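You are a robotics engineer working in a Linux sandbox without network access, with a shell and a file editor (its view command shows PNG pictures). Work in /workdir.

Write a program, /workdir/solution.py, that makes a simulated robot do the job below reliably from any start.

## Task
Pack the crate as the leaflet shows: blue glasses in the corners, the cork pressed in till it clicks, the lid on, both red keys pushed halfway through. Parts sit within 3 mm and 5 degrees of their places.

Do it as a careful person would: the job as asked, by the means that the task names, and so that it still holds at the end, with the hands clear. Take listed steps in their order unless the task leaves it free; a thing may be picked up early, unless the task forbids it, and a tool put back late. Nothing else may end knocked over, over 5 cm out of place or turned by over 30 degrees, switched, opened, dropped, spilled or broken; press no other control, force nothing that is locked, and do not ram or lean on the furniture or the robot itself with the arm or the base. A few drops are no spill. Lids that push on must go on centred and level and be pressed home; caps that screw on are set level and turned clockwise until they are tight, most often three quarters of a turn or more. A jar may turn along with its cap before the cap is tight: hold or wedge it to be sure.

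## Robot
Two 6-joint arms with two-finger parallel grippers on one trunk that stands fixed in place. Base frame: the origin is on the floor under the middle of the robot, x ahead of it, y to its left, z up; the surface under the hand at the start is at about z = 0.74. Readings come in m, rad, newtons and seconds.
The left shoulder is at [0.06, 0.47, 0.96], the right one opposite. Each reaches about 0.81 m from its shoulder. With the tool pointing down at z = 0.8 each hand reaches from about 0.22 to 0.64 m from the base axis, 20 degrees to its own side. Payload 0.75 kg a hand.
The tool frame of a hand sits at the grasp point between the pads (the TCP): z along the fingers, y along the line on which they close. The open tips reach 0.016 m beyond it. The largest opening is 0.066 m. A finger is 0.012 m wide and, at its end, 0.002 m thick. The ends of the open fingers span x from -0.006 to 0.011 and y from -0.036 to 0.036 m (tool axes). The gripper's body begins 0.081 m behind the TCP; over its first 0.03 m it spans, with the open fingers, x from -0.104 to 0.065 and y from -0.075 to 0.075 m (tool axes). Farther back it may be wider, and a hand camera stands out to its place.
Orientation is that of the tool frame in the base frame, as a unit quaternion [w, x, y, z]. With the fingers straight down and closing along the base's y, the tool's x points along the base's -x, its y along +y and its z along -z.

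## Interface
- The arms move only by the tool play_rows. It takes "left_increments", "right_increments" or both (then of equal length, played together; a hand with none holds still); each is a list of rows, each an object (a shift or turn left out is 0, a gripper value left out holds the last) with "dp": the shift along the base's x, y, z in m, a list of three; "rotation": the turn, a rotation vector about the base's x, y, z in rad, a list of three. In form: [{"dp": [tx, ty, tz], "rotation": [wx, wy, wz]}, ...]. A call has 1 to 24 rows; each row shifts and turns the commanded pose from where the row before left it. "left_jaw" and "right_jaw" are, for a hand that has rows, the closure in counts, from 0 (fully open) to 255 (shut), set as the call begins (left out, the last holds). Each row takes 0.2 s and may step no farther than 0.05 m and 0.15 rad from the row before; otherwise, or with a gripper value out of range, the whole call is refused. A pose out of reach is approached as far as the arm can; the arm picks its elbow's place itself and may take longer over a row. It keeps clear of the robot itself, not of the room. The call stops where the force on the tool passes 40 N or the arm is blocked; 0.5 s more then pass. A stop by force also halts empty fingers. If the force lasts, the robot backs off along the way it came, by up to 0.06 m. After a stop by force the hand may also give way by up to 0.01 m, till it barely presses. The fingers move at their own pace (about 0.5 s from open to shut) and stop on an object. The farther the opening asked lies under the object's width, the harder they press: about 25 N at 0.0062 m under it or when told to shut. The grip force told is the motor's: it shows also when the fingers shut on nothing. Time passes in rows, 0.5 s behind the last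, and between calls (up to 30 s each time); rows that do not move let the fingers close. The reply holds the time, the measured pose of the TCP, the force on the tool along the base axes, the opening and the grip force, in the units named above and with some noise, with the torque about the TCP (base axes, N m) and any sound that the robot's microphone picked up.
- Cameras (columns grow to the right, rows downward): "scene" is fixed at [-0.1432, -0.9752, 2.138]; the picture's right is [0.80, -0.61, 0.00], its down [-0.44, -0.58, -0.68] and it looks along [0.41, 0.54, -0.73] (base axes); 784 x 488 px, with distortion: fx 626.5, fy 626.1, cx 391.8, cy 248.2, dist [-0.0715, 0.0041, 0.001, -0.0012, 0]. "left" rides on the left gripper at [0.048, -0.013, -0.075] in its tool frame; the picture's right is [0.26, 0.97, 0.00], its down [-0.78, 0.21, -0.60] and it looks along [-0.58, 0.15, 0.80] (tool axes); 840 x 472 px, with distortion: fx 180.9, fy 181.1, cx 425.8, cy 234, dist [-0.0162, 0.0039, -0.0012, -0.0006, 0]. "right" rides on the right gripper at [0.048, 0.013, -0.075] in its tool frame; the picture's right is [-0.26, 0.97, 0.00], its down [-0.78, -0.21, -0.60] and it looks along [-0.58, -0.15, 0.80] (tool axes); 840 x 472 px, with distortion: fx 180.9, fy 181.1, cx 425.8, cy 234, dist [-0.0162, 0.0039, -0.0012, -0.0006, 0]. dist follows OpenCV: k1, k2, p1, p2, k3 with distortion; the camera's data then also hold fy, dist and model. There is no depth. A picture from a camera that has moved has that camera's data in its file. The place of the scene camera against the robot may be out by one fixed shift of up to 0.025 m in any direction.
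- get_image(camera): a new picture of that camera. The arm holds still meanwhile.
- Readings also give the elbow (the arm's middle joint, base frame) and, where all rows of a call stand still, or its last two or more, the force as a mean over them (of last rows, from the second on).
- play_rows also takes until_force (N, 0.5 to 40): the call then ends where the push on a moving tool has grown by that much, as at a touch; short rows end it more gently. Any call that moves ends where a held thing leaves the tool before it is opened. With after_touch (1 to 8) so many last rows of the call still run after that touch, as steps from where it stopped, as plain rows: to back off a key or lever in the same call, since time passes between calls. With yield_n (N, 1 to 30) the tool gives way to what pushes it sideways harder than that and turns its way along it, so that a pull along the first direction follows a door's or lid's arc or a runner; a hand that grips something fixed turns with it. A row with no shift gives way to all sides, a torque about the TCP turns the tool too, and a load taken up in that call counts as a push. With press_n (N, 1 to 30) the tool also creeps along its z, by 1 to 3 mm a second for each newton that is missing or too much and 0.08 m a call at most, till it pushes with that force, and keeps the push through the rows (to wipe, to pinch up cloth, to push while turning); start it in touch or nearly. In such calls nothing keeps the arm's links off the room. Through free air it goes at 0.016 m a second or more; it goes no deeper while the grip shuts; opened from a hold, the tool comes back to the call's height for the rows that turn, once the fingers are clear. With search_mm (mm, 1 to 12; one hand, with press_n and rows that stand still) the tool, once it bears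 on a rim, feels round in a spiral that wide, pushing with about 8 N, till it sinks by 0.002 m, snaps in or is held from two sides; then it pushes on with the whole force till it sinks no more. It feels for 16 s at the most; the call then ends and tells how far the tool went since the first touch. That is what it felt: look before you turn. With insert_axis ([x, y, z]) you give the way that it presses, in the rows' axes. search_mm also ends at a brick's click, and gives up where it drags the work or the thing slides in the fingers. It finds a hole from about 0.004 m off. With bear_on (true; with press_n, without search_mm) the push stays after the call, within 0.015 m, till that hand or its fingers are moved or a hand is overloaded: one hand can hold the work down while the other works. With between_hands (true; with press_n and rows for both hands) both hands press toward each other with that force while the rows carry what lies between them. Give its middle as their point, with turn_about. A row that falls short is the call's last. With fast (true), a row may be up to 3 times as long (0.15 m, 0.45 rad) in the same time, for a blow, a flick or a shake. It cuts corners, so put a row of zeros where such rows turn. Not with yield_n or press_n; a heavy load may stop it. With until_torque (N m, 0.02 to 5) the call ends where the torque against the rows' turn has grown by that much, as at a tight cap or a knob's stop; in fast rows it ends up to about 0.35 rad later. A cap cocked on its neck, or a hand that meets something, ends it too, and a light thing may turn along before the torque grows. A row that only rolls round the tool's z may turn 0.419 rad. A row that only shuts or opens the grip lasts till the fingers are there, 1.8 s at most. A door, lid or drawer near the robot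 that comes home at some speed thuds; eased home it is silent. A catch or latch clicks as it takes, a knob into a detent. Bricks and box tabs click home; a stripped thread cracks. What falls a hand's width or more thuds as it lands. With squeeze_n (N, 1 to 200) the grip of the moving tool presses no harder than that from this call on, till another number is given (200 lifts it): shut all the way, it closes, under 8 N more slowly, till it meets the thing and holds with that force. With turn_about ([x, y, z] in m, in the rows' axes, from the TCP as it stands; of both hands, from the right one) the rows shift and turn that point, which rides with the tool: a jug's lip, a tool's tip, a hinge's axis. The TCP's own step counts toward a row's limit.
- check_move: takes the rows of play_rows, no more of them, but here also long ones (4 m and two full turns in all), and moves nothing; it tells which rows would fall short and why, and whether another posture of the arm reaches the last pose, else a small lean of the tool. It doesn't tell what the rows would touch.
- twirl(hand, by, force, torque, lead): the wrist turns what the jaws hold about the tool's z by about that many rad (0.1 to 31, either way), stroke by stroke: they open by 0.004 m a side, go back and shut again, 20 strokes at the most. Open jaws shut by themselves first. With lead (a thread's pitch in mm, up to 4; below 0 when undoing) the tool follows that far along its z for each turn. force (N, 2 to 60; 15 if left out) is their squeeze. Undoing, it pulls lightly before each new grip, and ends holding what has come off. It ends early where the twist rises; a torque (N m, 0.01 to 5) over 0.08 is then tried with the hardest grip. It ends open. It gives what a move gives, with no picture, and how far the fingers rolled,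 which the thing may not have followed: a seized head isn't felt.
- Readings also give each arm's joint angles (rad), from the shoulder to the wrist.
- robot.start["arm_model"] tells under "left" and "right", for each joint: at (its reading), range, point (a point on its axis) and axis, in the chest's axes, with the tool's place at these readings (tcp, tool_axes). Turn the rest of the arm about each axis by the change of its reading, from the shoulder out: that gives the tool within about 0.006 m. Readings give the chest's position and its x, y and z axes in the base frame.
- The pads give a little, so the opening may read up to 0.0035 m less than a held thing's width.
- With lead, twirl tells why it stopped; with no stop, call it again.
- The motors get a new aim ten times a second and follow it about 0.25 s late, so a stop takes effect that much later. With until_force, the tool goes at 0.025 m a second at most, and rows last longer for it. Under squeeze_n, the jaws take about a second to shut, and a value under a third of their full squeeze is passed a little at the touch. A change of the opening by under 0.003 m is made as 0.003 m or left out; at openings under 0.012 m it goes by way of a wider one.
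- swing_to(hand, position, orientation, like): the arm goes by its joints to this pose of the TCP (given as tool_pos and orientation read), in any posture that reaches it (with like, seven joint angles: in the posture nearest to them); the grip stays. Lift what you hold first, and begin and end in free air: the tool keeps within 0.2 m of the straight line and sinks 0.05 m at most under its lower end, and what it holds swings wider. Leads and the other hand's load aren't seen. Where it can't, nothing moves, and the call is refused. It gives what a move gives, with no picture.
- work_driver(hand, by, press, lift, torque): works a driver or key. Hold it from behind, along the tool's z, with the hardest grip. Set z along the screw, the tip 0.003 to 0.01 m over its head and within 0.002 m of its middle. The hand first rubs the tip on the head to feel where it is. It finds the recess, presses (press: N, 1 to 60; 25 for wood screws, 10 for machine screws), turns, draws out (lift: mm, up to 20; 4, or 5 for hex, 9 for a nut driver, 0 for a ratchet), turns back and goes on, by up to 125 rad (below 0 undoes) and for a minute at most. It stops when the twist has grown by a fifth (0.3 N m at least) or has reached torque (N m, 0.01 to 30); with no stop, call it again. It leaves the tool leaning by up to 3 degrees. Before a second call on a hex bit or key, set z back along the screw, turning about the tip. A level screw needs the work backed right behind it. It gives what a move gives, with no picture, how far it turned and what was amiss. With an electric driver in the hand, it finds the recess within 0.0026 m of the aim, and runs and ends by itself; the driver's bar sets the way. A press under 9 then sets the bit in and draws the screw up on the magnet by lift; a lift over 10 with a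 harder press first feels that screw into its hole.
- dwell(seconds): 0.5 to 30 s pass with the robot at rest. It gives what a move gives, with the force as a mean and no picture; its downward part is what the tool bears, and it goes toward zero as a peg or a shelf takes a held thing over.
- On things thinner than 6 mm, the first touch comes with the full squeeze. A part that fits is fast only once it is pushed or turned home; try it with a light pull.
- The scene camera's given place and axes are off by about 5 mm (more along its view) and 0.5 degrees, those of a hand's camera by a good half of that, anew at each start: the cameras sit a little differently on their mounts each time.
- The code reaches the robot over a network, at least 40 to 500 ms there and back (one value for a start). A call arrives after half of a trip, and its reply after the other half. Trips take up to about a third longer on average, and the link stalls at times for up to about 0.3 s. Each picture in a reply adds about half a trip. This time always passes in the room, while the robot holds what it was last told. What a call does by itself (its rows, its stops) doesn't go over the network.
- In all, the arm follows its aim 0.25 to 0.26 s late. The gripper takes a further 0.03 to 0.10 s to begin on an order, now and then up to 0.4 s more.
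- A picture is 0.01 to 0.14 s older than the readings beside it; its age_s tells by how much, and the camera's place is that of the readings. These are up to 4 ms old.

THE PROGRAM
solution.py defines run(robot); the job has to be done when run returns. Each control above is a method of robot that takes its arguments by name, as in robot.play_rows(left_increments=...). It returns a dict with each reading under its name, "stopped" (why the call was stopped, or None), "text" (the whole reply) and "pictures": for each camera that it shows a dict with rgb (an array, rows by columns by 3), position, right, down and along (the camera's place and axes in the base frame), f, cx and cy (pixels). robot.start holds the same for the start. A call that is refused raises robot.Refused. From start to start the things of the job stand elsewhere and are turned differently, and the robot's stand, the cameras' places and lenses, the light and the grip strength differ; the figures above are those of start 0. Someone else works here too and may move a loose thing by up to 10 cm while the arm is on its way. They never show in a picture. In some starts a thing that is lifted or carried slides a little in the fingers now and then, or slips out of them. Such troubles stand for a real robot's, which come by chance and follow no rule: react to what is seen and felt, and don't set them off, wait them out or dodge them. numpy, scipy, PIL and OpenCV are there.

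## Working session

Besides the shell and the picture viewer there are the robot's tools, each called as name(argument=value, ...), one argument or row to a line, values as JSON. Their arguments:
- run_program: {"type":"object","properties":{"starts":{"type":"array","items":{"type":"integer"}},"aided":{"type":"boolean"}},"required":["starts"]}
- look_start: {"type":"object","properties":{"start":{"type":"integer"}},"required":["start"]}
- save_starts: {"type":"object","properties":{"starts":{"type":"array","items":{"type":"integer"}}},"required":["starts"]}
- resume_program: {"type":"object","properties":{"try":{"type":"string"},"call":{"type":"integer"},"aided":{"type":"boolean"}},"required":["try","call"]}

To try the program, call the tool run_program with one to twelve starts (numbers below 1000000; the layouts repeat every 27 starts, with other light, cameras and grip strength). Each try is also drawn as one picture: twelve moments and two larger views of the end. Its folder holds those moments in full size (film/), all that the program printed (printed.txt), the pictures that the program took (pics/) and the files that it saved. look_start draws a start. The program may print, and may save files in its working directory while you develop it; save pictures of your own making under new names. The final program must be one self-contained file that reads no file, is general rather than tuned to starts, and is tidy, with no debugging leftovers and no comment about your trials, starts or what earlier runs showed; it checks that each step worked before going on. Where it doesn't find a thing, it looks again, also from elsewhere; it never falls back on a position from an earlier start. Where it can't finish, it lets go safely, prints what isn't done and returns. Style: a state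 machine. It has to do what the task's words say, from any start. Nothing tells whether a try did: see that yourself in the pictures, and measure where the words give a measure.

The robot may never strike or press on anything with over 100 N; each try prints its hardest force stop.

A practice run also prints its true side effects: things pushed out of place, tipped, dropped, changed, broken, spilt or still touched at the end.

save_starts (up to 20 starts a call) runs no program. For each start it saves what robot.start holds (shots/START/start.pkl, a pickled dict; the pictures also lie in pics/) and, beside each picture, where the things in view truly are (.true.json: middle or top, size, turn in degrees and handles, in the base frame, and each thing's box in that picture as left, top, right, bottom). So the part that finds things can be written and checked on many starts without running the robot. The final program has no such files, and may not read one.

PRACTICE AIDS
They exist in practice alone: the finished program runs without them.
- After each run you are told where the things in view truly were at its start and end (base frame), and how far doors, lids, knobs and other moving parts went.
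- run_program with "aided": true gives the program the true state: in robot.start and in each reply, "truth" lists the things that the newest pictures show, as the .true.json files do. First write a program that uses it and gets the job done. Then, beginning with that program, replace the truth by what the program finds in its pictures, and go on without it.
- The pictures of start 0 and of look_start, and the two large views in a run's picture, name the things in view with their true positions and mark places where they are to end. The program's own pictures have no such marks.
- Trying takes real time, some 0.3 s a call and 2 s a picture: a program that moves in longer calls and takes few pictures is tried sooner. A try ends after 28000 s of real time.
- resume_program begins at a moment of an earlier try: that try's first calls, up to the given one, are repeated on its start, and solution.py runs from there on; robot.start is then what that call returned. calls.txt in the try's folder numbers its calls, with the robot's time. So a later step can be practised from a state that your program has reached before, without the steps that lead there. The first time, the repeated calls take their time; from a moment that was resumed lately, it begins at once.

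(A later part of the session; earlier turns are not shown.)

run_program(
  starts=[0,5],
)

```text
start 0: the program ran to its end; ended at 439 s after 234 calls; force stops 0; side effects: cordial flask is still touched; picture: runs/012_start0/film.png
truly, at the start (base frame, m): plywood crate middle [0.461, 0.06, 0.798], turned -91.0 degrees; crate lid middle [0.728, -0.242, 0.757], turned -106.0 degrees; card divider middle [0.526, 0.318, 0.769], turned -92.0 degrees; card divider middle [0.56, 0.317, 0.769], turned -92.0 degrees; card divider middle [0.594, 0.316, 0.769], turned -92.0 degrees; card divider middle [0.628, 0.315, 0.769], turned -92.0 degrees; green flask middle [0.445, 0.394, 0.777], turned 161.0 degrees; red lid key middle [0.481, 0.268, 0.756], turned -78.0 degrees; red lid key middle [0.609, 0.089, 0.748], turned 15.0 degrees; blue cordial glass middle [0.548, -0.149, 0.779], turned 80.0 degrees; blue cordial glass middle [0.536, -0.214, 0.779], turned 80.0 degrees; blue cordial glass middle [0.524, -0.279, 0.779], turned 80.0 degrees; blue cordial glass middle [0.512, -0.344, 0.779], turned 80.0 degrees; orange cordial glass middle [0.483, -0.137, 0.779], turned 80.0 degrees; orange cordial glass middle [0.471, -0.202, 0.779], turned 80.0 degrees; orange cordial glass middle [0.459, -0.267, 0.779], turned 80.0 degrees
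truly, at the end (base frame, m):

start 5: the program ran to its end; ended at 484 s after 243 calls; force stops 0; side effects: cordial cork is still touched; picture: runs/012_start5/film.png
truly, at the start (base frame, m): plywood crate middle [0.491, 0.024, 0.798], turned -87.0 degrees; crate lid middle [0.702, -0.256, 0.757], turned -89.0 degrees; card divider middle [0.528, 0.31, 0.769], turned -90.0 degrees; card divider middle [0.562, 0.31, 0.769], turned -90.0 degrees; card divider middle [0.596, 0.31, 0.769], turned -90.0 degrees; card divider middle [0.63, 0.31, 0.769], turned -90.0 degrees; green flask middle [0.449, 0.356, 0.777], turned 20.0 degrees; red lid key middle [0.372, 0.189, 0.748], turned 104.0 degrees; red lid key middle [0.63, 0.138, 0.748], turned 77.0 degrees; blue cordial glass middle [0.53, -0.153, 0.779], turned 94.0 degrees; blue cordial glass middle [0.535, -0.219, 0.779], turned 94.0 degrees; blue cordial glass middle [0.54, -0.285, 0.779], turned 94.0 degrees; blue cordial glass middle [0.545, -0.351, 0.779], turned 94.0 degrees; orange cordial glass middle [0.465, -0.158, 0.779], turned 94.0 degrees; orange cordial glass middle [0.469, -0.224, 0.779], turned 94.0 degrees; orange cordial glass middle [0.474, -0.29, 0.779], turned 94.0 degrees
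truly, at the end (base frame, m):
```

```bash
cd /workdir && ls && wc -l src/*.py && cat runs/012_start0/log.txt | grep -v "sight\|found" | cut -c1-200 | tail -n 120
```

```text
build.py
dev
pics
runs
shots
solution.py
src
start0
v
   95 src/a_head.py
  106 src/b_shape.py
  266 src/c_view.py
  116 src/d_models.py
  214 src/e_arm.py
   71 src/f_calib.py
  173 src/g_world.py
  259 src/h_plan.py
  374 src/i_job.py
 1674 total
  10   4   18 crate left [66.1 43.1 79.4 41.5 50.9 39.0]
  27  12   55 crate right [80.1 60.1 34.5 27.9 44.0 50.5]
  36  16   82 leaflet 0.72 [0.7 0.2 0.7]
  36  16   82 take crate left 0.0 [454.9 69.4 797.8] lean 0 stretch 0.512
  39  17   99   track crate 0.76 0.89 421 [0.3 0.4 0.9] [-0.1 -0.2 -0.0]
  41  18  101   track crate 0.74 0.91 818 [-0.2 -0.4 -0.1] [-0.3 -0.0 -0.1]
  46  18  109   shut [0.3 0.6 0.7] [-0.1 -0.5 0.0] opening 8.6
  52  19  122   track crate 0.8 0.88 405 [1.3 -0.1 1.4] [-0.1 -0.2 0.3]
  61  23  140 take divider with its slots up left 0.0 [515.3 329.2 769.0] lean 0 stretch 0.479
  65  24  152   track rack 0.79 0.73 633 [0.6 0.1 -2.8] [-0.0 -0.0 -0.1]
  67  25  154   track rack 0.77 0.64 1321 [-0.3 0.2 -0.2] [-0.1 -0.0 -0.1]
  71  25  161   shut [0.0 0.2 1.2] [-0.2 -0.1 0.2] opening 2.0
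  76  25  178   watcher [409.0 -178.9 889.6] [-0.6 0.0 -0.8]
  78  27  178   compare 81/90 80/315 0/0 80/323 [-1.0 -0.2 -0.9 -0.2 1.8 -0.3] [0.6 -0.2 0.8 -0.1 -0.3 -0.0] [0.2 1.6 -1.1 -0.3 0.1 0.2]
  81  29  182   compare 82/90 80/276 84/74 81/249 [-0.1 -0.0 -0.2 0.1 -1.5 0.2] [-1.1 0.1 0.7 -0.2 -0.2 -0.0] [-0.6 1.5 -1.2 -0.3 0.2 0.1]
  87  29  190   brink 6 [0.2 -0.5 -3.5 -1.7 0.6 0.1]
  88  29  192   probe [0.6 -2.6 4.4 -2.1 0.6 -0.0] [-0.3 -1.4 1.6]
  90  31  192   compare 81/91 81/269 82/83 82/245 [0.1 -0.0 -0.1 0.1 -0.1 -0.3] [-0.1 0.3 0.5 -0.2 -0.1 -0.0] [-0.4 1.5 -1.4 -0.3 0.3 0.1]
  90  31  192   probed [0.8 -1.9 4.3 -2.2 0.4 0.2]
  94  33  196   compare 80/94 81/277 81/76 82/253 [-0.1 -0.0 -0.1 -0.1 -0.1 0.3] [-0.1 0.4 0.9 -0.2 -0.2 0.0] [-0.4 1.6 -1.1 -0.4 0.2 0.2]
  98  33  203   brink 4 [-0.2 0.1 0.4 0.6 -0.6 0.3]
  99  33  204   probe [-0.9 1.2 0.3 0.6 -0.7 -0.1] [0.5 -1.9 1.4]
 101  35  204   compare 83/90 80/271 83/78 81/249 [0.0 0.0 0.1 -0.1 0.1 -0.1] [-0.1 0.5 0.8 -0.2 -0.1 0.0] [-0.3 1.7 -1.2 -0.3 0.3 0.1]
 101  35  204   probed [-0.4 1.5 0.0 0.8 -1.0 -0.1]
 102  35  208   seated [0.8 0.2 -0.2 0.2 0.3 -0.1] [-0.9 1.1 8.1] 2.0 
 106  37  211   compare 83/136 79/267 70/66 80/251 [1.6 0.9 1.2 -0.2 -0.1 -0.3] [1.3 0.9 1.1 -0.1 -0.2 -0.2] [-0.1 1.5 -0.7 -0.3 0.2 0.2]
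 106  37  211   check [0.2 0.1 0.0 -0.1 0.1 -0.1]
 106  37  211 take divider with its slots up left 0.0 [549.5 329.0 766.0] lean 0 stretch 0.511
 112  38  228   track rack 0.8 0.84 609 [0.5 -0.1 0.9] [0.1 0.0 0.1]
 114  39  231   track rack 0.75 0.81 1310 [-0.4 -0.0 -0.7] [0.0 0.0 -0.0]
 118  39  238   shut [0.0 1.3 0.2] [-0.2 -0.4 0.3] opening 2.0
 122  39  251   watcher [455.1 -63.5 888.6] [0.1 0.6 -0.8]
 124  41  251   compare 82/90 81/433 86/10 79/290 [-0.6 -0.2 -0.5 -0.0 0.3 -0.0] [0.6 -0.0 1.1 -0.1 -0.2 0.0] [-0.5 -0.5 -0.3 -0.0 0.0 0.3]
 127  43  254   compare 82/94 80/412 73/63 77/242 [-0.0 -0.0 -0.4 -0.1 -0.2 -0.0] [-1.1 0.2 0.9 -0.2 -0.2 -0.1] [-1.4 -0.6 -0.1 -0.1 0.1 0.2]
 130  43  259   brink 3 [0.5 -0.5 0.2 -0.2 0.2 0.2]
 131  43  261   probe [2.4 -4.2 7.4 -1.0 -0.2 -0.0] [-0.1 0.7 5.1]
 133  45  261   compare 83/94 81/403 78/60 78/222 [0.2 -0.1 -0.3 0.0 -0.8 0.2] [-0.2 0.1 1.1 -0.1 -0.2 0.0] [-1.2 -0.7 0.5 -0.3 0.4 0.3]
 133  45  261   probed [2.8 -3.7 7.6 -1.8 -0.4 -0.2]
 137  47  266   compare 81/94 80/409 75/62 77/244 [0.1 -0.0 0.3 -0.0 -0.3 -0.1] [-0.1 0.2 1.1 -0.2 -0.2 0.0] [-1.3 -0.4 0.1 -0.2 0.1 0.3]
 141  47  272   brink 4 [-0.1 0.3 -0.3 0.3 -0.5 -0.0]
 142  47  273   probe [-0.9 0.8 -0.6 0.2 -0.4 -0.2] [1.2 -1.3 1.3]
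 144  49  273   compare 82/93 80/397 80/58 80/233 [-0.0 -0.0 0.2 0.1 -0.1 -0.1] [-0.2 0.4 1.1 -0.2 -0.2 -0.0] [-1.4 -0.1 -0.1 -0.2 0.0 0.3]
 144  49  273   probed [-0.4 1.2 -1.0 0.2 -0.5 -0.2]
 145  49  276   seated [-0.3 0.2 0.3 0.2 0.4 0.1] [-1.5 0.3 2.4] 2.0 
 149  51  280   compare 84/138 79/470 69/52 80/248 [0.5 0.7 1.0 0.0 -0.2 -0.1] [0.2 0.9 1.4 -0.1 -0.2 -0.1] [-1.1 -0.2 0.1 0.0 -0.0 0.3]
 149  51  280   check [0.1 -0.1 -0.3 0.1 0.1 -0.0]
 149  51  280 take divider with its slots down left 6.3 [583.7 328.3 766.2] lean 30 stretch 0.526
 154  52  294   track rack 0.81 0.96 575 [-1.7 -0.4 -0.2] [-0.1 0.3 -0.0]
 156  53  296   track rack 0.78 0.91 1301 [-0.3 0.0 -0.3] [-0.1 0.0 0.0]
 161  53  304   shut [0.6 -0.6 0.0] [0.2 -0.2 0.2] opening 2.0
 167  53  323   watcher [403.1 -109.9 888.0] [-0.4 0.5 -0.8]
 169  55  323   compare 78/79 79/565 84/102 78/459 [-1.0 -0.2 -0.4 0.0 0.1 -0.1] [-0.5 -0.8 1.0 -0.1 -0.1 0.1] [-0.8 -0.3 -0.6 -0.1 0.3 0.3]
 172  57  326   compare 73/79 79/685 79/77 79/358 [-0.1 -0.0 0.1 0.1 -0.2 0.0] [-0.5 -0.3 0.7 -0.0 -0.0 0.0] [-1.2 -0.6 -0.9 -0.1 0.4 0.4]
 175  57  331   brink 3 [-0.1 0.5 -0.4 -0.0 0.1 0.1]
 176  57  332   probe [-0.1 0.4 1.1 0.0 -0.1 -0.3] [-0.4 -1.5 1.1]
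 178  59  332   compare 76/76 78/618 81/66 80/378 [0.2 -0.0 -0.2 -0.0 -0.0 -0.0] [-0.1 0.1 0.9 -0.0 -0.0 0.0] [-1.1 -0.7 -0.7 -0.0 0.4 0.4]
 178  59  332   probed [-0.8 0.4 0.2 -0.1 0.0 -0.3]
 179  59  336   seated [-0.1 0.6 0.3 0.2 0.1 -0.3] [-2.7 5.2 3.2] 2.0 
 183  61  340   compare 84/84 77/539 77/45 80/410 [-0.2 0.9 1.2 0.0 -0.1 -0.3] [0.1 0.6 1.5 -0.1 -0.0 -0.2] [-1.1 -0.4 -0.2 -0.0 0.4 0.3]
 183  61  340   check [-0.1 0.3 -0.3 0.1 -0.1 -0.1]
 183  61  340 take divider with its slots down left 6.2 [615.9 327.6 765.2] lean 30 stretch 0.56
 190  62  358   track rack 0.8 1.0 525 [0.8 -0.5 0.5] [0.1 -0.1 -0.0]
 192  63  361   track rack 0.77 0.99 1253 [-0.4 0.3 -0.4] [-0.3 -0.0 0.1]
 197  63  368   shut [0.2 -0.9 0.7] [0.0 -0.1 -0.1] opening 2.0
 203  63  387   watcher [405.4 -50.5 889.9] [-0.4 0.5 -0.8]
 205  65  387   compare 75/78 80/567 81/105 81/608 [-1.2 -0.1 0.6 0.1 0.3 -0.1] [0.2 -0.3 1.3 -0.2 -0.1 -0.1] [-0.2 -0.6 -0.4 -0.4 0.3 0.1]
 208  67  391   compare 76/78 79/712 78/78 80/539 [0.2 -0.0 -0.1 -0.0 0.1 -0.0] [-0.7 0.5 1.0 -0.2 0.1 -0.1] [-0.8 -0.2 -0.7 -0.4 0.4 0.0]
 210  67  394   brink 2 [-0.2 0.5 0.2 0.3 0.2 0.1]
 211  67  396   probe [0.4 -0.6 1.0 0.3 0.0 -0.2] [0.2 -0.7 1.6]
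 213  69  396   compare 79/76 78/644 75/67 80/540 [-0.1 -0.1 -0.2 -0.3 -0.1 -0.1] [0.1 0.1 1.0 -0.3 0.1 -0.0] [-0.5 -0.3 -0.3 -0.4 0.5 -0.0]
 213  69  396   probed [-0.2 -0.4 0.9 0.5 -0.0 0.0]
 214  69  399   seated [-0.1 1.2 0.0 0.1 0.3 0.2] [-1.4 1.1 4.5] 2.0 
 218  71  403   compare 83/86 76/592 83/52 82/556 [-0.1 1.5 0.8 -0.1 0.0 0.1] [0.3 1.5 1.2 -0.3 0.1 -0.0] [-0.3 -0.0 -0.2 -0.4 0.5 0.0]
 218  71  403   check [-0.3 0.2 -0.3 0.2 -0.1 0.1]
 218  71  403 take flask left 0.1 [433.5 404.4 777.7] lean 2 stretch 0.39
 224  72  419   track flask 0.69 0.75 97 [-0.3 -1.2 -3.7] [-0.9 0.7 0.0]
 226  73  422   track flask 0.7 0.68 208 [-0.1 -0.4 -1.1] [-0.8 -0.0 0.0]
 230  73  428   shut [-0.5 -0.4 1.2] [0.2 -0.4 -0.1] opening 22.9
 234  73  439 trouble: there is no free way for the right hand
 234  73  439 END cpu 31.744000815
```

```bash
cd /workdir && cat src/i_job.py
```

```text
# ---------------------------------------------------------------- the job

WORK_SPOT = flat(0.31, 0.0)
WANTED = {Kinds.lid: 1, Kinds.blue: 4, Kinds.orange: 4, Kinds.flask: 1, Kinds.key: 2, Kinds.cork: 1}


def levelled(pose, height=TABLE):
    return flat(*pose[:2, 3], height, yaw_of(pose))


def nearest_alike(kind, pose, like):
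    """Of the poses that fill a place, the one turned most nearly like another."""
    angle = yaw_of(inverse(pose) @ like)
    return pose @ flat(0, 0, 0, angle - wrap(angle, kind.period) if kind.period else angle)


class Job:
    """The state machine. Each state is a method that returns the next one."""

    def __init__(self, robot):
        self.robot, self.arms = robot, [Arm(robot, hand) for hand in HANDS]
        self.world = World()
        self.pilot, self.planner = Pilot(self.arms, self.world), Planner(self.arms, self.world)
        self.calibration = Calibration(self.arms)
        self.open_places = [place for step in places_in_crate() for place in step]
        self.packed = []
        self.plan = self.place = self.crate = None
        self.troubles, self.watched = 0, False

    def note(self, *words):
        print(*words)

    def run(self, state=None):
        state = state or self.survey
        while state:
            try:
                state = state()
            except Trouble as trouble:
                self.note("trouble:", trouble)
                self.troubles += 1
                state = self.recover if self.troubles < 4 else None

    # -- finding things

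    def survey(self):
        views = []
        for arm in self.arms:
            arm.swing(self.pilot.home(arm))
        for arm in self.arms:
            own = []
            for x, y in ((0.6, 0.38), (0.33, 0.34), (0.33, 0.06), (0.55, 0.05)):
                own += self.pilot.look_at(arm, (x, y * arm.side, TABLE), 0.28)
            measure_mount(arm, own)
            own = [arm.place_view(view, view.joints, view.opening) for view in own]
            views += own + self.calibrate(arm, own)
            self.pilot.park(arm)
        views = [view.arm.place_view(view, view.joints, view.opening) for view in views]
        self.crate = self.world.add(Kinds.crate, self.calibration.landmarks[0])
        chart = Chart(views)
        rack = self.world.add(Kinds.rack, levelled(self.world.candidates(Kinds.full_rack, chart, views, 8)[0].pose))
        for kind, pose in zip([Kinds.slots_up] * 2 + [Kinds.slots_down] * 2, rack_places()):
            self.world.add(kind, pose, rack)
        self.find_leaflet(views)
        for kind in WANTED:
            self.find(kind, chart, views)
        return self.make_room

    def calibrate(self, arm, views):
        """Finds the crate, and from views all round it the arm's errors."""
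        rough = np.r_[[8 * MM] * 3, 3 * DEG, 3 * DEG, 6 * DEG]
        matches = []
        for seed in Chart(views).seeds(Kinds.crate, np.eye(4), (), 6):
            view = min(views, key=lambda view: size(view.pixels(seed[:3, 3]) - view.centre * (1, 0.55)))
            matches.append((self.world.match(Kinds.crate, seed, [view], rough, ()), view))
        match, view = max(matches, key=lambda pair: pair[0].support)
        self.note("crate", arm.hand, np.array([m.support * 100 for m, _ in matches]))
        if not self.calibration.landmarks:
            self.calibration.landmark(nearest_alike(Kinds.crate, levelled(match.pose), np.eye(4)))
        self.sight(view, 0, nearest_alike(Kinds.crate, match.pose, self.calibration.landmarks[0]), 0.3)
        return self.tour(arm, 0, ((35, -30, 0), (35, 60, 20), (-35, 30, 0), (-35, -70, -20)))

    def sight(self, view, landmark, pose, doubt):
        seen, root, fit = self.calibration.locate(view, CRATE, pose, doubt * np.r_[[5 * MM] * 3, [1.5 * DEG] * 3])
        if fit.support > 0.66:
            self.calibration.add(view, landmark, seen, root)
            misses = self.calibration.solve()
            self.note("sight", round(fit.support, 2), fit.x[:3] / MM, fit.x[3:] / DEG, misses.max().round(1))

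    def tour(self, arm, landmark, angles):
        views = []
        for angle in angles:
            pose = self.calibration.landmarks[landmark]
            for view in self.pilot.look_at(arm, pose[:3, 3] + 0.04 * EZ, 0.22, *np.array(angle) * DEG):
                self.sight(view, landmark, pose, 1.0)
                views.append(view)
        return views

    def find_leaflet(self, views):
        spread = np.array([25 * MM, 35 * MM, 1 * MM, 0.2 * DEG, 1 * DEG, 4 * DEG])
        seeds = [shifted(self.crate.pose, (0.2, y, 0)) for y in (-0.1, 0, 0.07, 0.14, 0.21)]
        match = max((self.world.match(Kinds.leaflet, flat(*seed[:2, 3]), views, spread, self.world.things, 6) for seed in seeds), key=lambda m: m.support)
        self.note("leaflet", round(match.support, 2), match.pose[:3, 3])
        if match.support > 0.5:
            self.world.add(Kinds.leaflet, match.pose)

    def find(self, kind, chart, views):
        """Enters as many things of a kind as are still missing and show in the views."""
        missing = WANTED[kind] - len(self.world.all(kind))
        for match in self.world.candidates(kind, chart, views, missing + 3) if missing else ():
            middle = apply(match.pose, kind.shape.middle)
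            known = [thing for thing in self.world.things if thing.kind in WANTED]
            if (match.support > 0.48 and match.tint > 0.55 and len(self.world.all(kind)) < WANTED[kind]
                    and all(thing.shape.distance(apply(inverse(thing.pose), [middle]))[0] > 3 * MM for thing in known)):
                self.world.add(kind, match.pose)
                self.note("found", kind.name, round(match.support, 2), round(match.tint, 2), middle / MM, round(tilt_of(match.pose) / DEG))

    def track(self, thing, views, doubt=1.0):
        """Brings a thing's pose up to date; tells whether it is still there."""
        thing = thing.parent if thing.parent and thing.kind.tight else thing
        kind = copy(thing.kind)
        group, kind.shape = self.world.whole(thing)
        spread = doubt * np.array([3.5 * MM, 3.5 * MM, 1.5 * MM, kind.wobble / 2, kind.wobble / 2, 2 * DEG if kind.period else 0.1 * DEG])
        match = self.world.match(kind, thing.pose, views, spread, self.world.apart_from(*group))
        step = difference(match.pose, thing.pose)
        self.note("  track", kind.name, round(match.support, 2), round(match.tint, 2), match.count, step[:3] / MM, step[3:] / DEG)
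        if match.support < 0.42 or match.tint < 0.45:
            return False
        thing.put(match.pose, thing.parent)
        return True

    def compare(self, thing, views, pivot, spread):
        """Fits a thing and the crate at once; gives the crate's pose as the first view has it, and the supports."""
        group, whole = self.world.whole(self.crate, thing)
        loose = [other for other in self.packed if other not in group and other is not thing]
        centre, pose, crate = frame(self.crate.middle), thing.pose, self.crate.pose
        shift = np.array([2 * MM, 2 * MM, 1.5 * MM, 0.4 * DEG, 0.4 * DEG, 0.7 * DEG])
        hiding = [in_view(view, loose) for view in views]

        def scene(x):
            mine, its = pivot @ nudge(x[:6]) @ inverse(pivot) @ pose, centre @ nudge(x[6:12]) @ inverse(centre) @ crate
            parts = []
            for k, view in enumerate(views):
                back = inverse(centre @ nudge(x[12:] * k) @ inverse(centre) @ view.pose)
                a, b = (thing.shape, back @ mine), (whole, back @ its)
                parts += [(view, *a, [b] + hiding[k]), (view, *b, [a] + hiding[k])]
            return parts

        start = np.zeros(18)
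        first = scene(start)
        mine = [(view, shape, seen @ inverse(pose) @ pivot, inverse(pivot) @ pose, others) for view, shape, seen, others in first[::2]]
        its = [(view, shape, seen @ inverse(crate) @ centre, inverse(centre) @ crate, others) for view, shape, seen, others in first[1::2]]
        starts = [np.r_[a, b, np.zeros(6)] for a, b in zip(hunt(mine, spread, thing.kind.tint, 300)[[0, 6]], hunt(its, shift, None, 200)[[0, 4]])]
        spreads = np.r_[1.5 * spread, 1.5 * shift, shift]
        fit = max((Fit(scene, spreads, x).refine((3, 2)) for x in starts + [start]), key=lambda fit: sum(fit.supports)).refine((2,))
        thing.put(pivot @ nudge(fit.x[:6]) @ inverse(pivot) @ pose, thing.parent)
        self.note("  compare", *["%d/%d" % (100 * s, t.count) for s, t in zip(fit.supports, fit.traces)], *(fit.x.reshape(3, 6) / np.repeat([MM, DEG], 3)))
        return centre @ nudge(fit.x[6:12]) @ inverse(centre) @ crate, fit.supports

    # -- making room

    def in_the_way(self, pose, shape):
        """Whether a thing at a pose would meet the crate on its way to the work spot, or lie too near it there."""
        step = difference(WORK_SPOT, self.crate.pose)
        near = [gap(CRATE, stepped(self.crate.pose, step * share), shape, pose, 0.06) for share in np.linspace(0, 1, 6)]
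        return near[-1] < 0.05 or min(near[1:]) < min(0.025, near[0] - 3 * MM)

    def spots(self, thing, rests):
        """Free places on the near table at which to put a thing down, each with a cost."""
        goals = []
        for x, y in product((0.27, 0.33, 0.39), (0.2, 0.26, 0.32, -0.2, -0.26, -0.32)):
            room = min(other.shape.distance(apply(inverse(other.pose), [(x, y, TABLE + 5 * MM)]))[0] for other in self.world.apart_from(thing))
            if room > thing.shape.radius + 0.03 and not self.in_the_way(flat(x, y) @ rests[0], thing.shape):
                yaws = np.arange(0, 2 * np.pi, 30 * DEG)
                goals += [(flat(x, y, yaw=yaw) @ rest, 0.1 / room + 2 * size(thing.middle[:2] - (x, y))) for yaw in yaws for rest in rests]
        return sorted(goals, key=lambda goal: goal[1])

    def plan_shift(self, thing):
        """Plans to put a thing somewhere handy: upright if that can be done, else as it lies."""
        grasps, upright = grasps_of(thing, True), thing.kind.rests[0]
        choices = [[upright]]
        if abs(thing.pose[2, 2]) < 0.7:
            choices = [[upright, upright @ frame(rotation=about_y(np.pi))], thing.kind.rests[1:]]
        for rests in choices:
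            self.plan = self.planner.plan(thing, grasps, self.spots(thing, rests))
            if self.plan:
                self.place = None
                return self.fetch
        raise Trouble(f"the {thing.kind.name} is out of reach")

    def make_room(self):
        if size(difference(WORK_SPOT, self.crate.pose)[:2]) < 0.025:
            for arm in self.arms:
                self.pilot.park(self.pilot.other(arm))
                landmark = self.calibration.landmark(self.crate.pose) if arm is self.arms[0] else landmark
                self.tour(arm, landmark, ((0, 0, 0), (30, 50, 0)))
                self.crate.put(self.calibration.landmarks[landmark])
            return self.choose
        for thing in self.world.all(Kinds.key, Kinds.cork, Kinds.flask):
            if self.in_the_way(thing.pose, thing.shape):
                return self.plan_shift(thing)
        self.drag(self.crate, WORK_SPOT)
        return self.make_room

    def drag(self, thing, goal):
        """Slides the crate or the rack over the table."""
        plan = self.planner.plan(thing, grasps_of(thing), [(goal, 0)])
        if not plan:
            raise Trouble(f"the {thing.kind.name} is out of reach")
        arm = plan.arm
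        self.take(plan)
        arm.line(shifted(goal @ inverse(thing.local), 1 * MM * EZ), 0.008, free=False)
        thing.put(levelled(thing.pose))
        self.let_go(arm, plan.grasp)
        self.pilot.rise(arm)
        views = self.pilot.look_at(arm, thing.middle, 0.24)
        if not self.track(thing, views, 4):
            raise Trouble(f"the {thing.kind.name} is not where it was put")
        thing.put(levelled(thing.pose))

    # -- picking and placing

    def choose(self):
        if size(difference(WORK_SPOT, self.crate.pose)[:2]) > 0.025:
            return self.make_room
        if not self.open_places:
            return self.finish
        self.place = place = self.open_places[0]
        things = [thing for thing in self.world.all(place.kind) if thing not in self.packed]
        if not things:
            raise Trouble(f"no {place.kind.name} is known")
        goals = [(pose, 0) for pose in alike(place.kind, self.crate.pose @ place.pose)]
        entry = self.crate.pose[:3, :3] @ place.entry
        things.sort(key=lambda thing: min(size(thing.middle - arm.shoulder) for arm in self.arms))
        for thing in things:
            self.plan = self.planner.plan(thing, grasps_of(thing), goals, entry)
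            if self.plan:
                return self.fetch
        rack = things[0].parent
        if rack and rack.kind is Kinds.rack:
            arm = min(self.arms, key=lambda arm: size(rack.middle - arm.shoulder))
            self.drag(rack, shifted(rack.pose, 0.04 * unit((arm.shoulder - rack.middle) * (1, 1, 0))))
            return self.choose
        return self.plan_shift(things[0])

    def take(self, plan):
        """Comes down on a thing, looking twice, and shuts the fingers on it."""
        arm, thing, grasp = plan.arm, plan.thing, plan.grasp
        tool = thing.pose @ grasp.pose
        self.note("take", thing.kind.name, arm.hand, round(plan.cost, 1), thing.middle / MM, "lean", round(np.arccos(-tool[2, 2]) / DEG), "stretch", round(arm.stretch(tool), 3))
        self.pilot.park(self.pilot.other(arm))
        self.pilot.travel(arm, tool)
        arm.jaws(grasp.opening)
        views = [self.pilot.look(arm)]
        if not self.track(thing, views):
            raise Trouble(f"the {thing.kind.name} is not where it was")
        arm.line(shifted(thing.pose @ grasp.pose, 0.03 * upward(tool)))
        views.append(self.pilot.look(arm))
        if not self.track(thing, views, 0.6):
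            raise Trouble(f"the {thing.kind.name} is not where it was")
        tool = thing.pose @ grasp.pose
        arm.line(shifted(tool, 6 * MM * upward(tool)), 0.008)
        arm.creep(tool, PAD, 1.5 * MM)
        miss = difference(inverse(arm.pose) @ tool @ frame(PAD), frame(PAD))
        arm.jaws(0)
        self.note("  shut", miss[:3] / MM, miss[3:] / DEG, "opening", arm.opening / MM)
        if not -4 * MM < arm.opening - grasp.width < 2.5 * MM:
            arm.jaws(grasp.opening)
            raise Trouble(f"the fingers missed the {thing.kind.name}")
        thing.local, thing.parent = frame(PAD) @ nudge(miss * (1, 0, 1, 0, 1, 0)) @ frame(-PAD) @ held_pose(grasp), arm

    def fetch(self):
        arm = self.plan.arm
        self.take(self.plan)
        arm.line(shifted(arm.pose, 0.025 * EZ), 0.008)
        return self.insert if self.place else self.put_down

    def let_go(self, arm, grasp):
        arm.jaws(release_opening(grasp))
        arm.line(shifted(arm.pose, 0.03 * upward(arm.pose)), 0.008)

    def put_down(self):
        arm, thing, goal = self.plan.arm, self.plan.thing, self.plan.goal
        self.pilot.travel(arm, goal @ inverse(thing.local))
        arm.line(shifted(goal @ inverse(thing.local), 0.015 * EZ))
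        arm.line(goal @ inverse(thing.local), 0.004, free=False)
        self.note("  down", difference(goal, thing.pose)[:3] / MM, arm.opening / MM)
        thing.put(goal)
        self.let_go(arm, self.plan.grasp)
        if not self.track(thing, [self.pilot.look(arm)], 1.5):
            raise Trouble(f"the {thing.kind.name} is not where it was put")
        return self.choose

    def seat(self, crate, thing):
        """Where a thing is to end, with the crate at a pose."""
        pose = self.place.pose
        if thing.kind is Kinds.cork:
            pose = flat(*self.world.one(Kinds.flask).local[:2, 3], pose[2, 3])
        return nearest_alike(thing.kind, crate @ pose, self.plan.goal)

    def both_views(self):
        return [self.pilot.look(arm) for arm in [self.plan.arm] + [self.pilot.other(self.plan.arm)] * self.watched]

    def measure_hold(self, doubt):
        """Looks how the part sits in the fingers; gives the tool's pose at which it will be seated."""
        arm, thing = self.plan.arm, self.plan.thing
        if abs(arm.opening - self.plan.grasp.width) > 4 * MM:
            raise Trouble(f"the {thing.kind.name} has slipped from the fingers")
        spread = doubt * np.array([2.5 * MM, 0.5 * MM, 2.5 * MM, 1 * DEG, 3 * DEG, 1 * DEG])
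        crate, supports = self.compare(thing, self.both_views(), arm.pose @ frame(PAD), spread)
        self.crate.put(levelled(crate))
        return self.seat(crate, thing) @ inverse(thing.local)

    def insert(self):
        arm, thing, place = self.plan.arm, self.plan.thing, self.place
        entry, U = self.crate.pose[:3, :3] @ place.entry, np.repeat([MM, DEG], 3)
        tool = self.seat(self.crate.pose, thing) @ inverse(thing.local)
        hover = shifted(tool, entry + 9 * MM * EZ)
        self.pilot.travel(arm, shifted(hover, 0.012 * EZ))
        self.watched = self.pilot.post(self.pilot.other(arm), thing, [hover, tool, arm.pose])
        self.note("  watcher", self.pilot.other(arm).pose[:3, 3] / MM, self.pilot.other(arm).pose[:3, 2])
        tool = self.measure_hold(1.0)
        lever = 0.01 + thing.shape.radius * bool(thing.kind.period)
        for attempt in range(4):
            arm.line(shifted(tool, entry + 9 * MM * EZ), 0.012)
            tool = self.measure_hold(0.5)
            brink = shifted(tool, entry + 2.5 * MM * EZ * (entry[2] > 0))
            n = self.robot.n
            arm.creep(brink, thing.local[:3, 3], lever=lever)
            self.note("  brink", self.robot.n - n, difference(thing.pose, brink @ thing.local) / U)
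            probe = shifted(tool, entry - min(9 * MM, 0.7 * size(entry)) * unit(entry))
            arm.line(shifted(arm.pose, difference(probe, arm.pose)[:3] @ unit(entry) * unit(entry)), 0.003, free=False)
            self.note("  probe", difference(thing.pose, probe @ thing.local) / U, arm.force)
            before = thing.local
            if thing.kind.tight:
                tool = self.measure_hold(0.7)
                self.note("  probed", difference(thing.pose, shifted(tool, entry - 9 * MM * unit(entry)) @ thing.local) / U)
            if difference(arm.pose, probe)[:3] @ unit(entry) < 4 * MM and size(difference(thing.local, before)[3:]) < 1.5 * DEG:
                break
            arm.line(shifted(arm.pose, 0.02 * unit(entry)), 0.006)
        else:
            raise Trouble(f"the {thing.kind.name} does not go in")
        arm.line(shifted(tool, -1.0 * MM * EZ * (entry[2] > 0)), 0.005, free=False)
        self.note("  seated", difference(thing.pose, tool @ thing.local) / U, arm.force, arm.opening / MM, arm.reply["text"].split("elbow")[-1][-200:].replace("\n", " ") * (thing.kind is Kinds.cork))
        if thing.kind is Kinds.cork:
            for force in (12, 20, 28):
                reply = arm.press(force, thing.local[:3, 3])
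                self.note("  pressed", force, difference(thing.pose, tool @ thing.local) / U, reply[arm.hand + "_mean force"], list(reply), reply["text"].split("elbow")[-1][-200:].replace("\n", " "))
        thing.put(self.seat(self.crate.pose, thing), self.crate)
        self.let_go(arm, self.plan.grasp)
        return self.check

    def check(self):
        thing = self.plan.thing
        spread = np.array([1.5 * MM] * 3 + [1 * DEG] * 3)
        crate, supports = self.compare(thing, self.both_views(), frame(thing.middle), spread)
        miss = difference(thing.pose, self.seat(crate, thing))
        self.note("  check", miss / np.repeat([MM, DEG], 3))
        thing.local = inverse(crate) @ (self.seat(crate, thing) if thing.kind.tight else thing.pose)
        self.crate.put(levelled(crate))
        self.packed.append(thing)
        self.open_places.pop(0)
        return self.choose

    def recover(self):
        return None

    def finish(self):
        for arm in self.arms:
            self.pilot.park(arm)
        return None


def run(robot):
    Job(robot).run()
```

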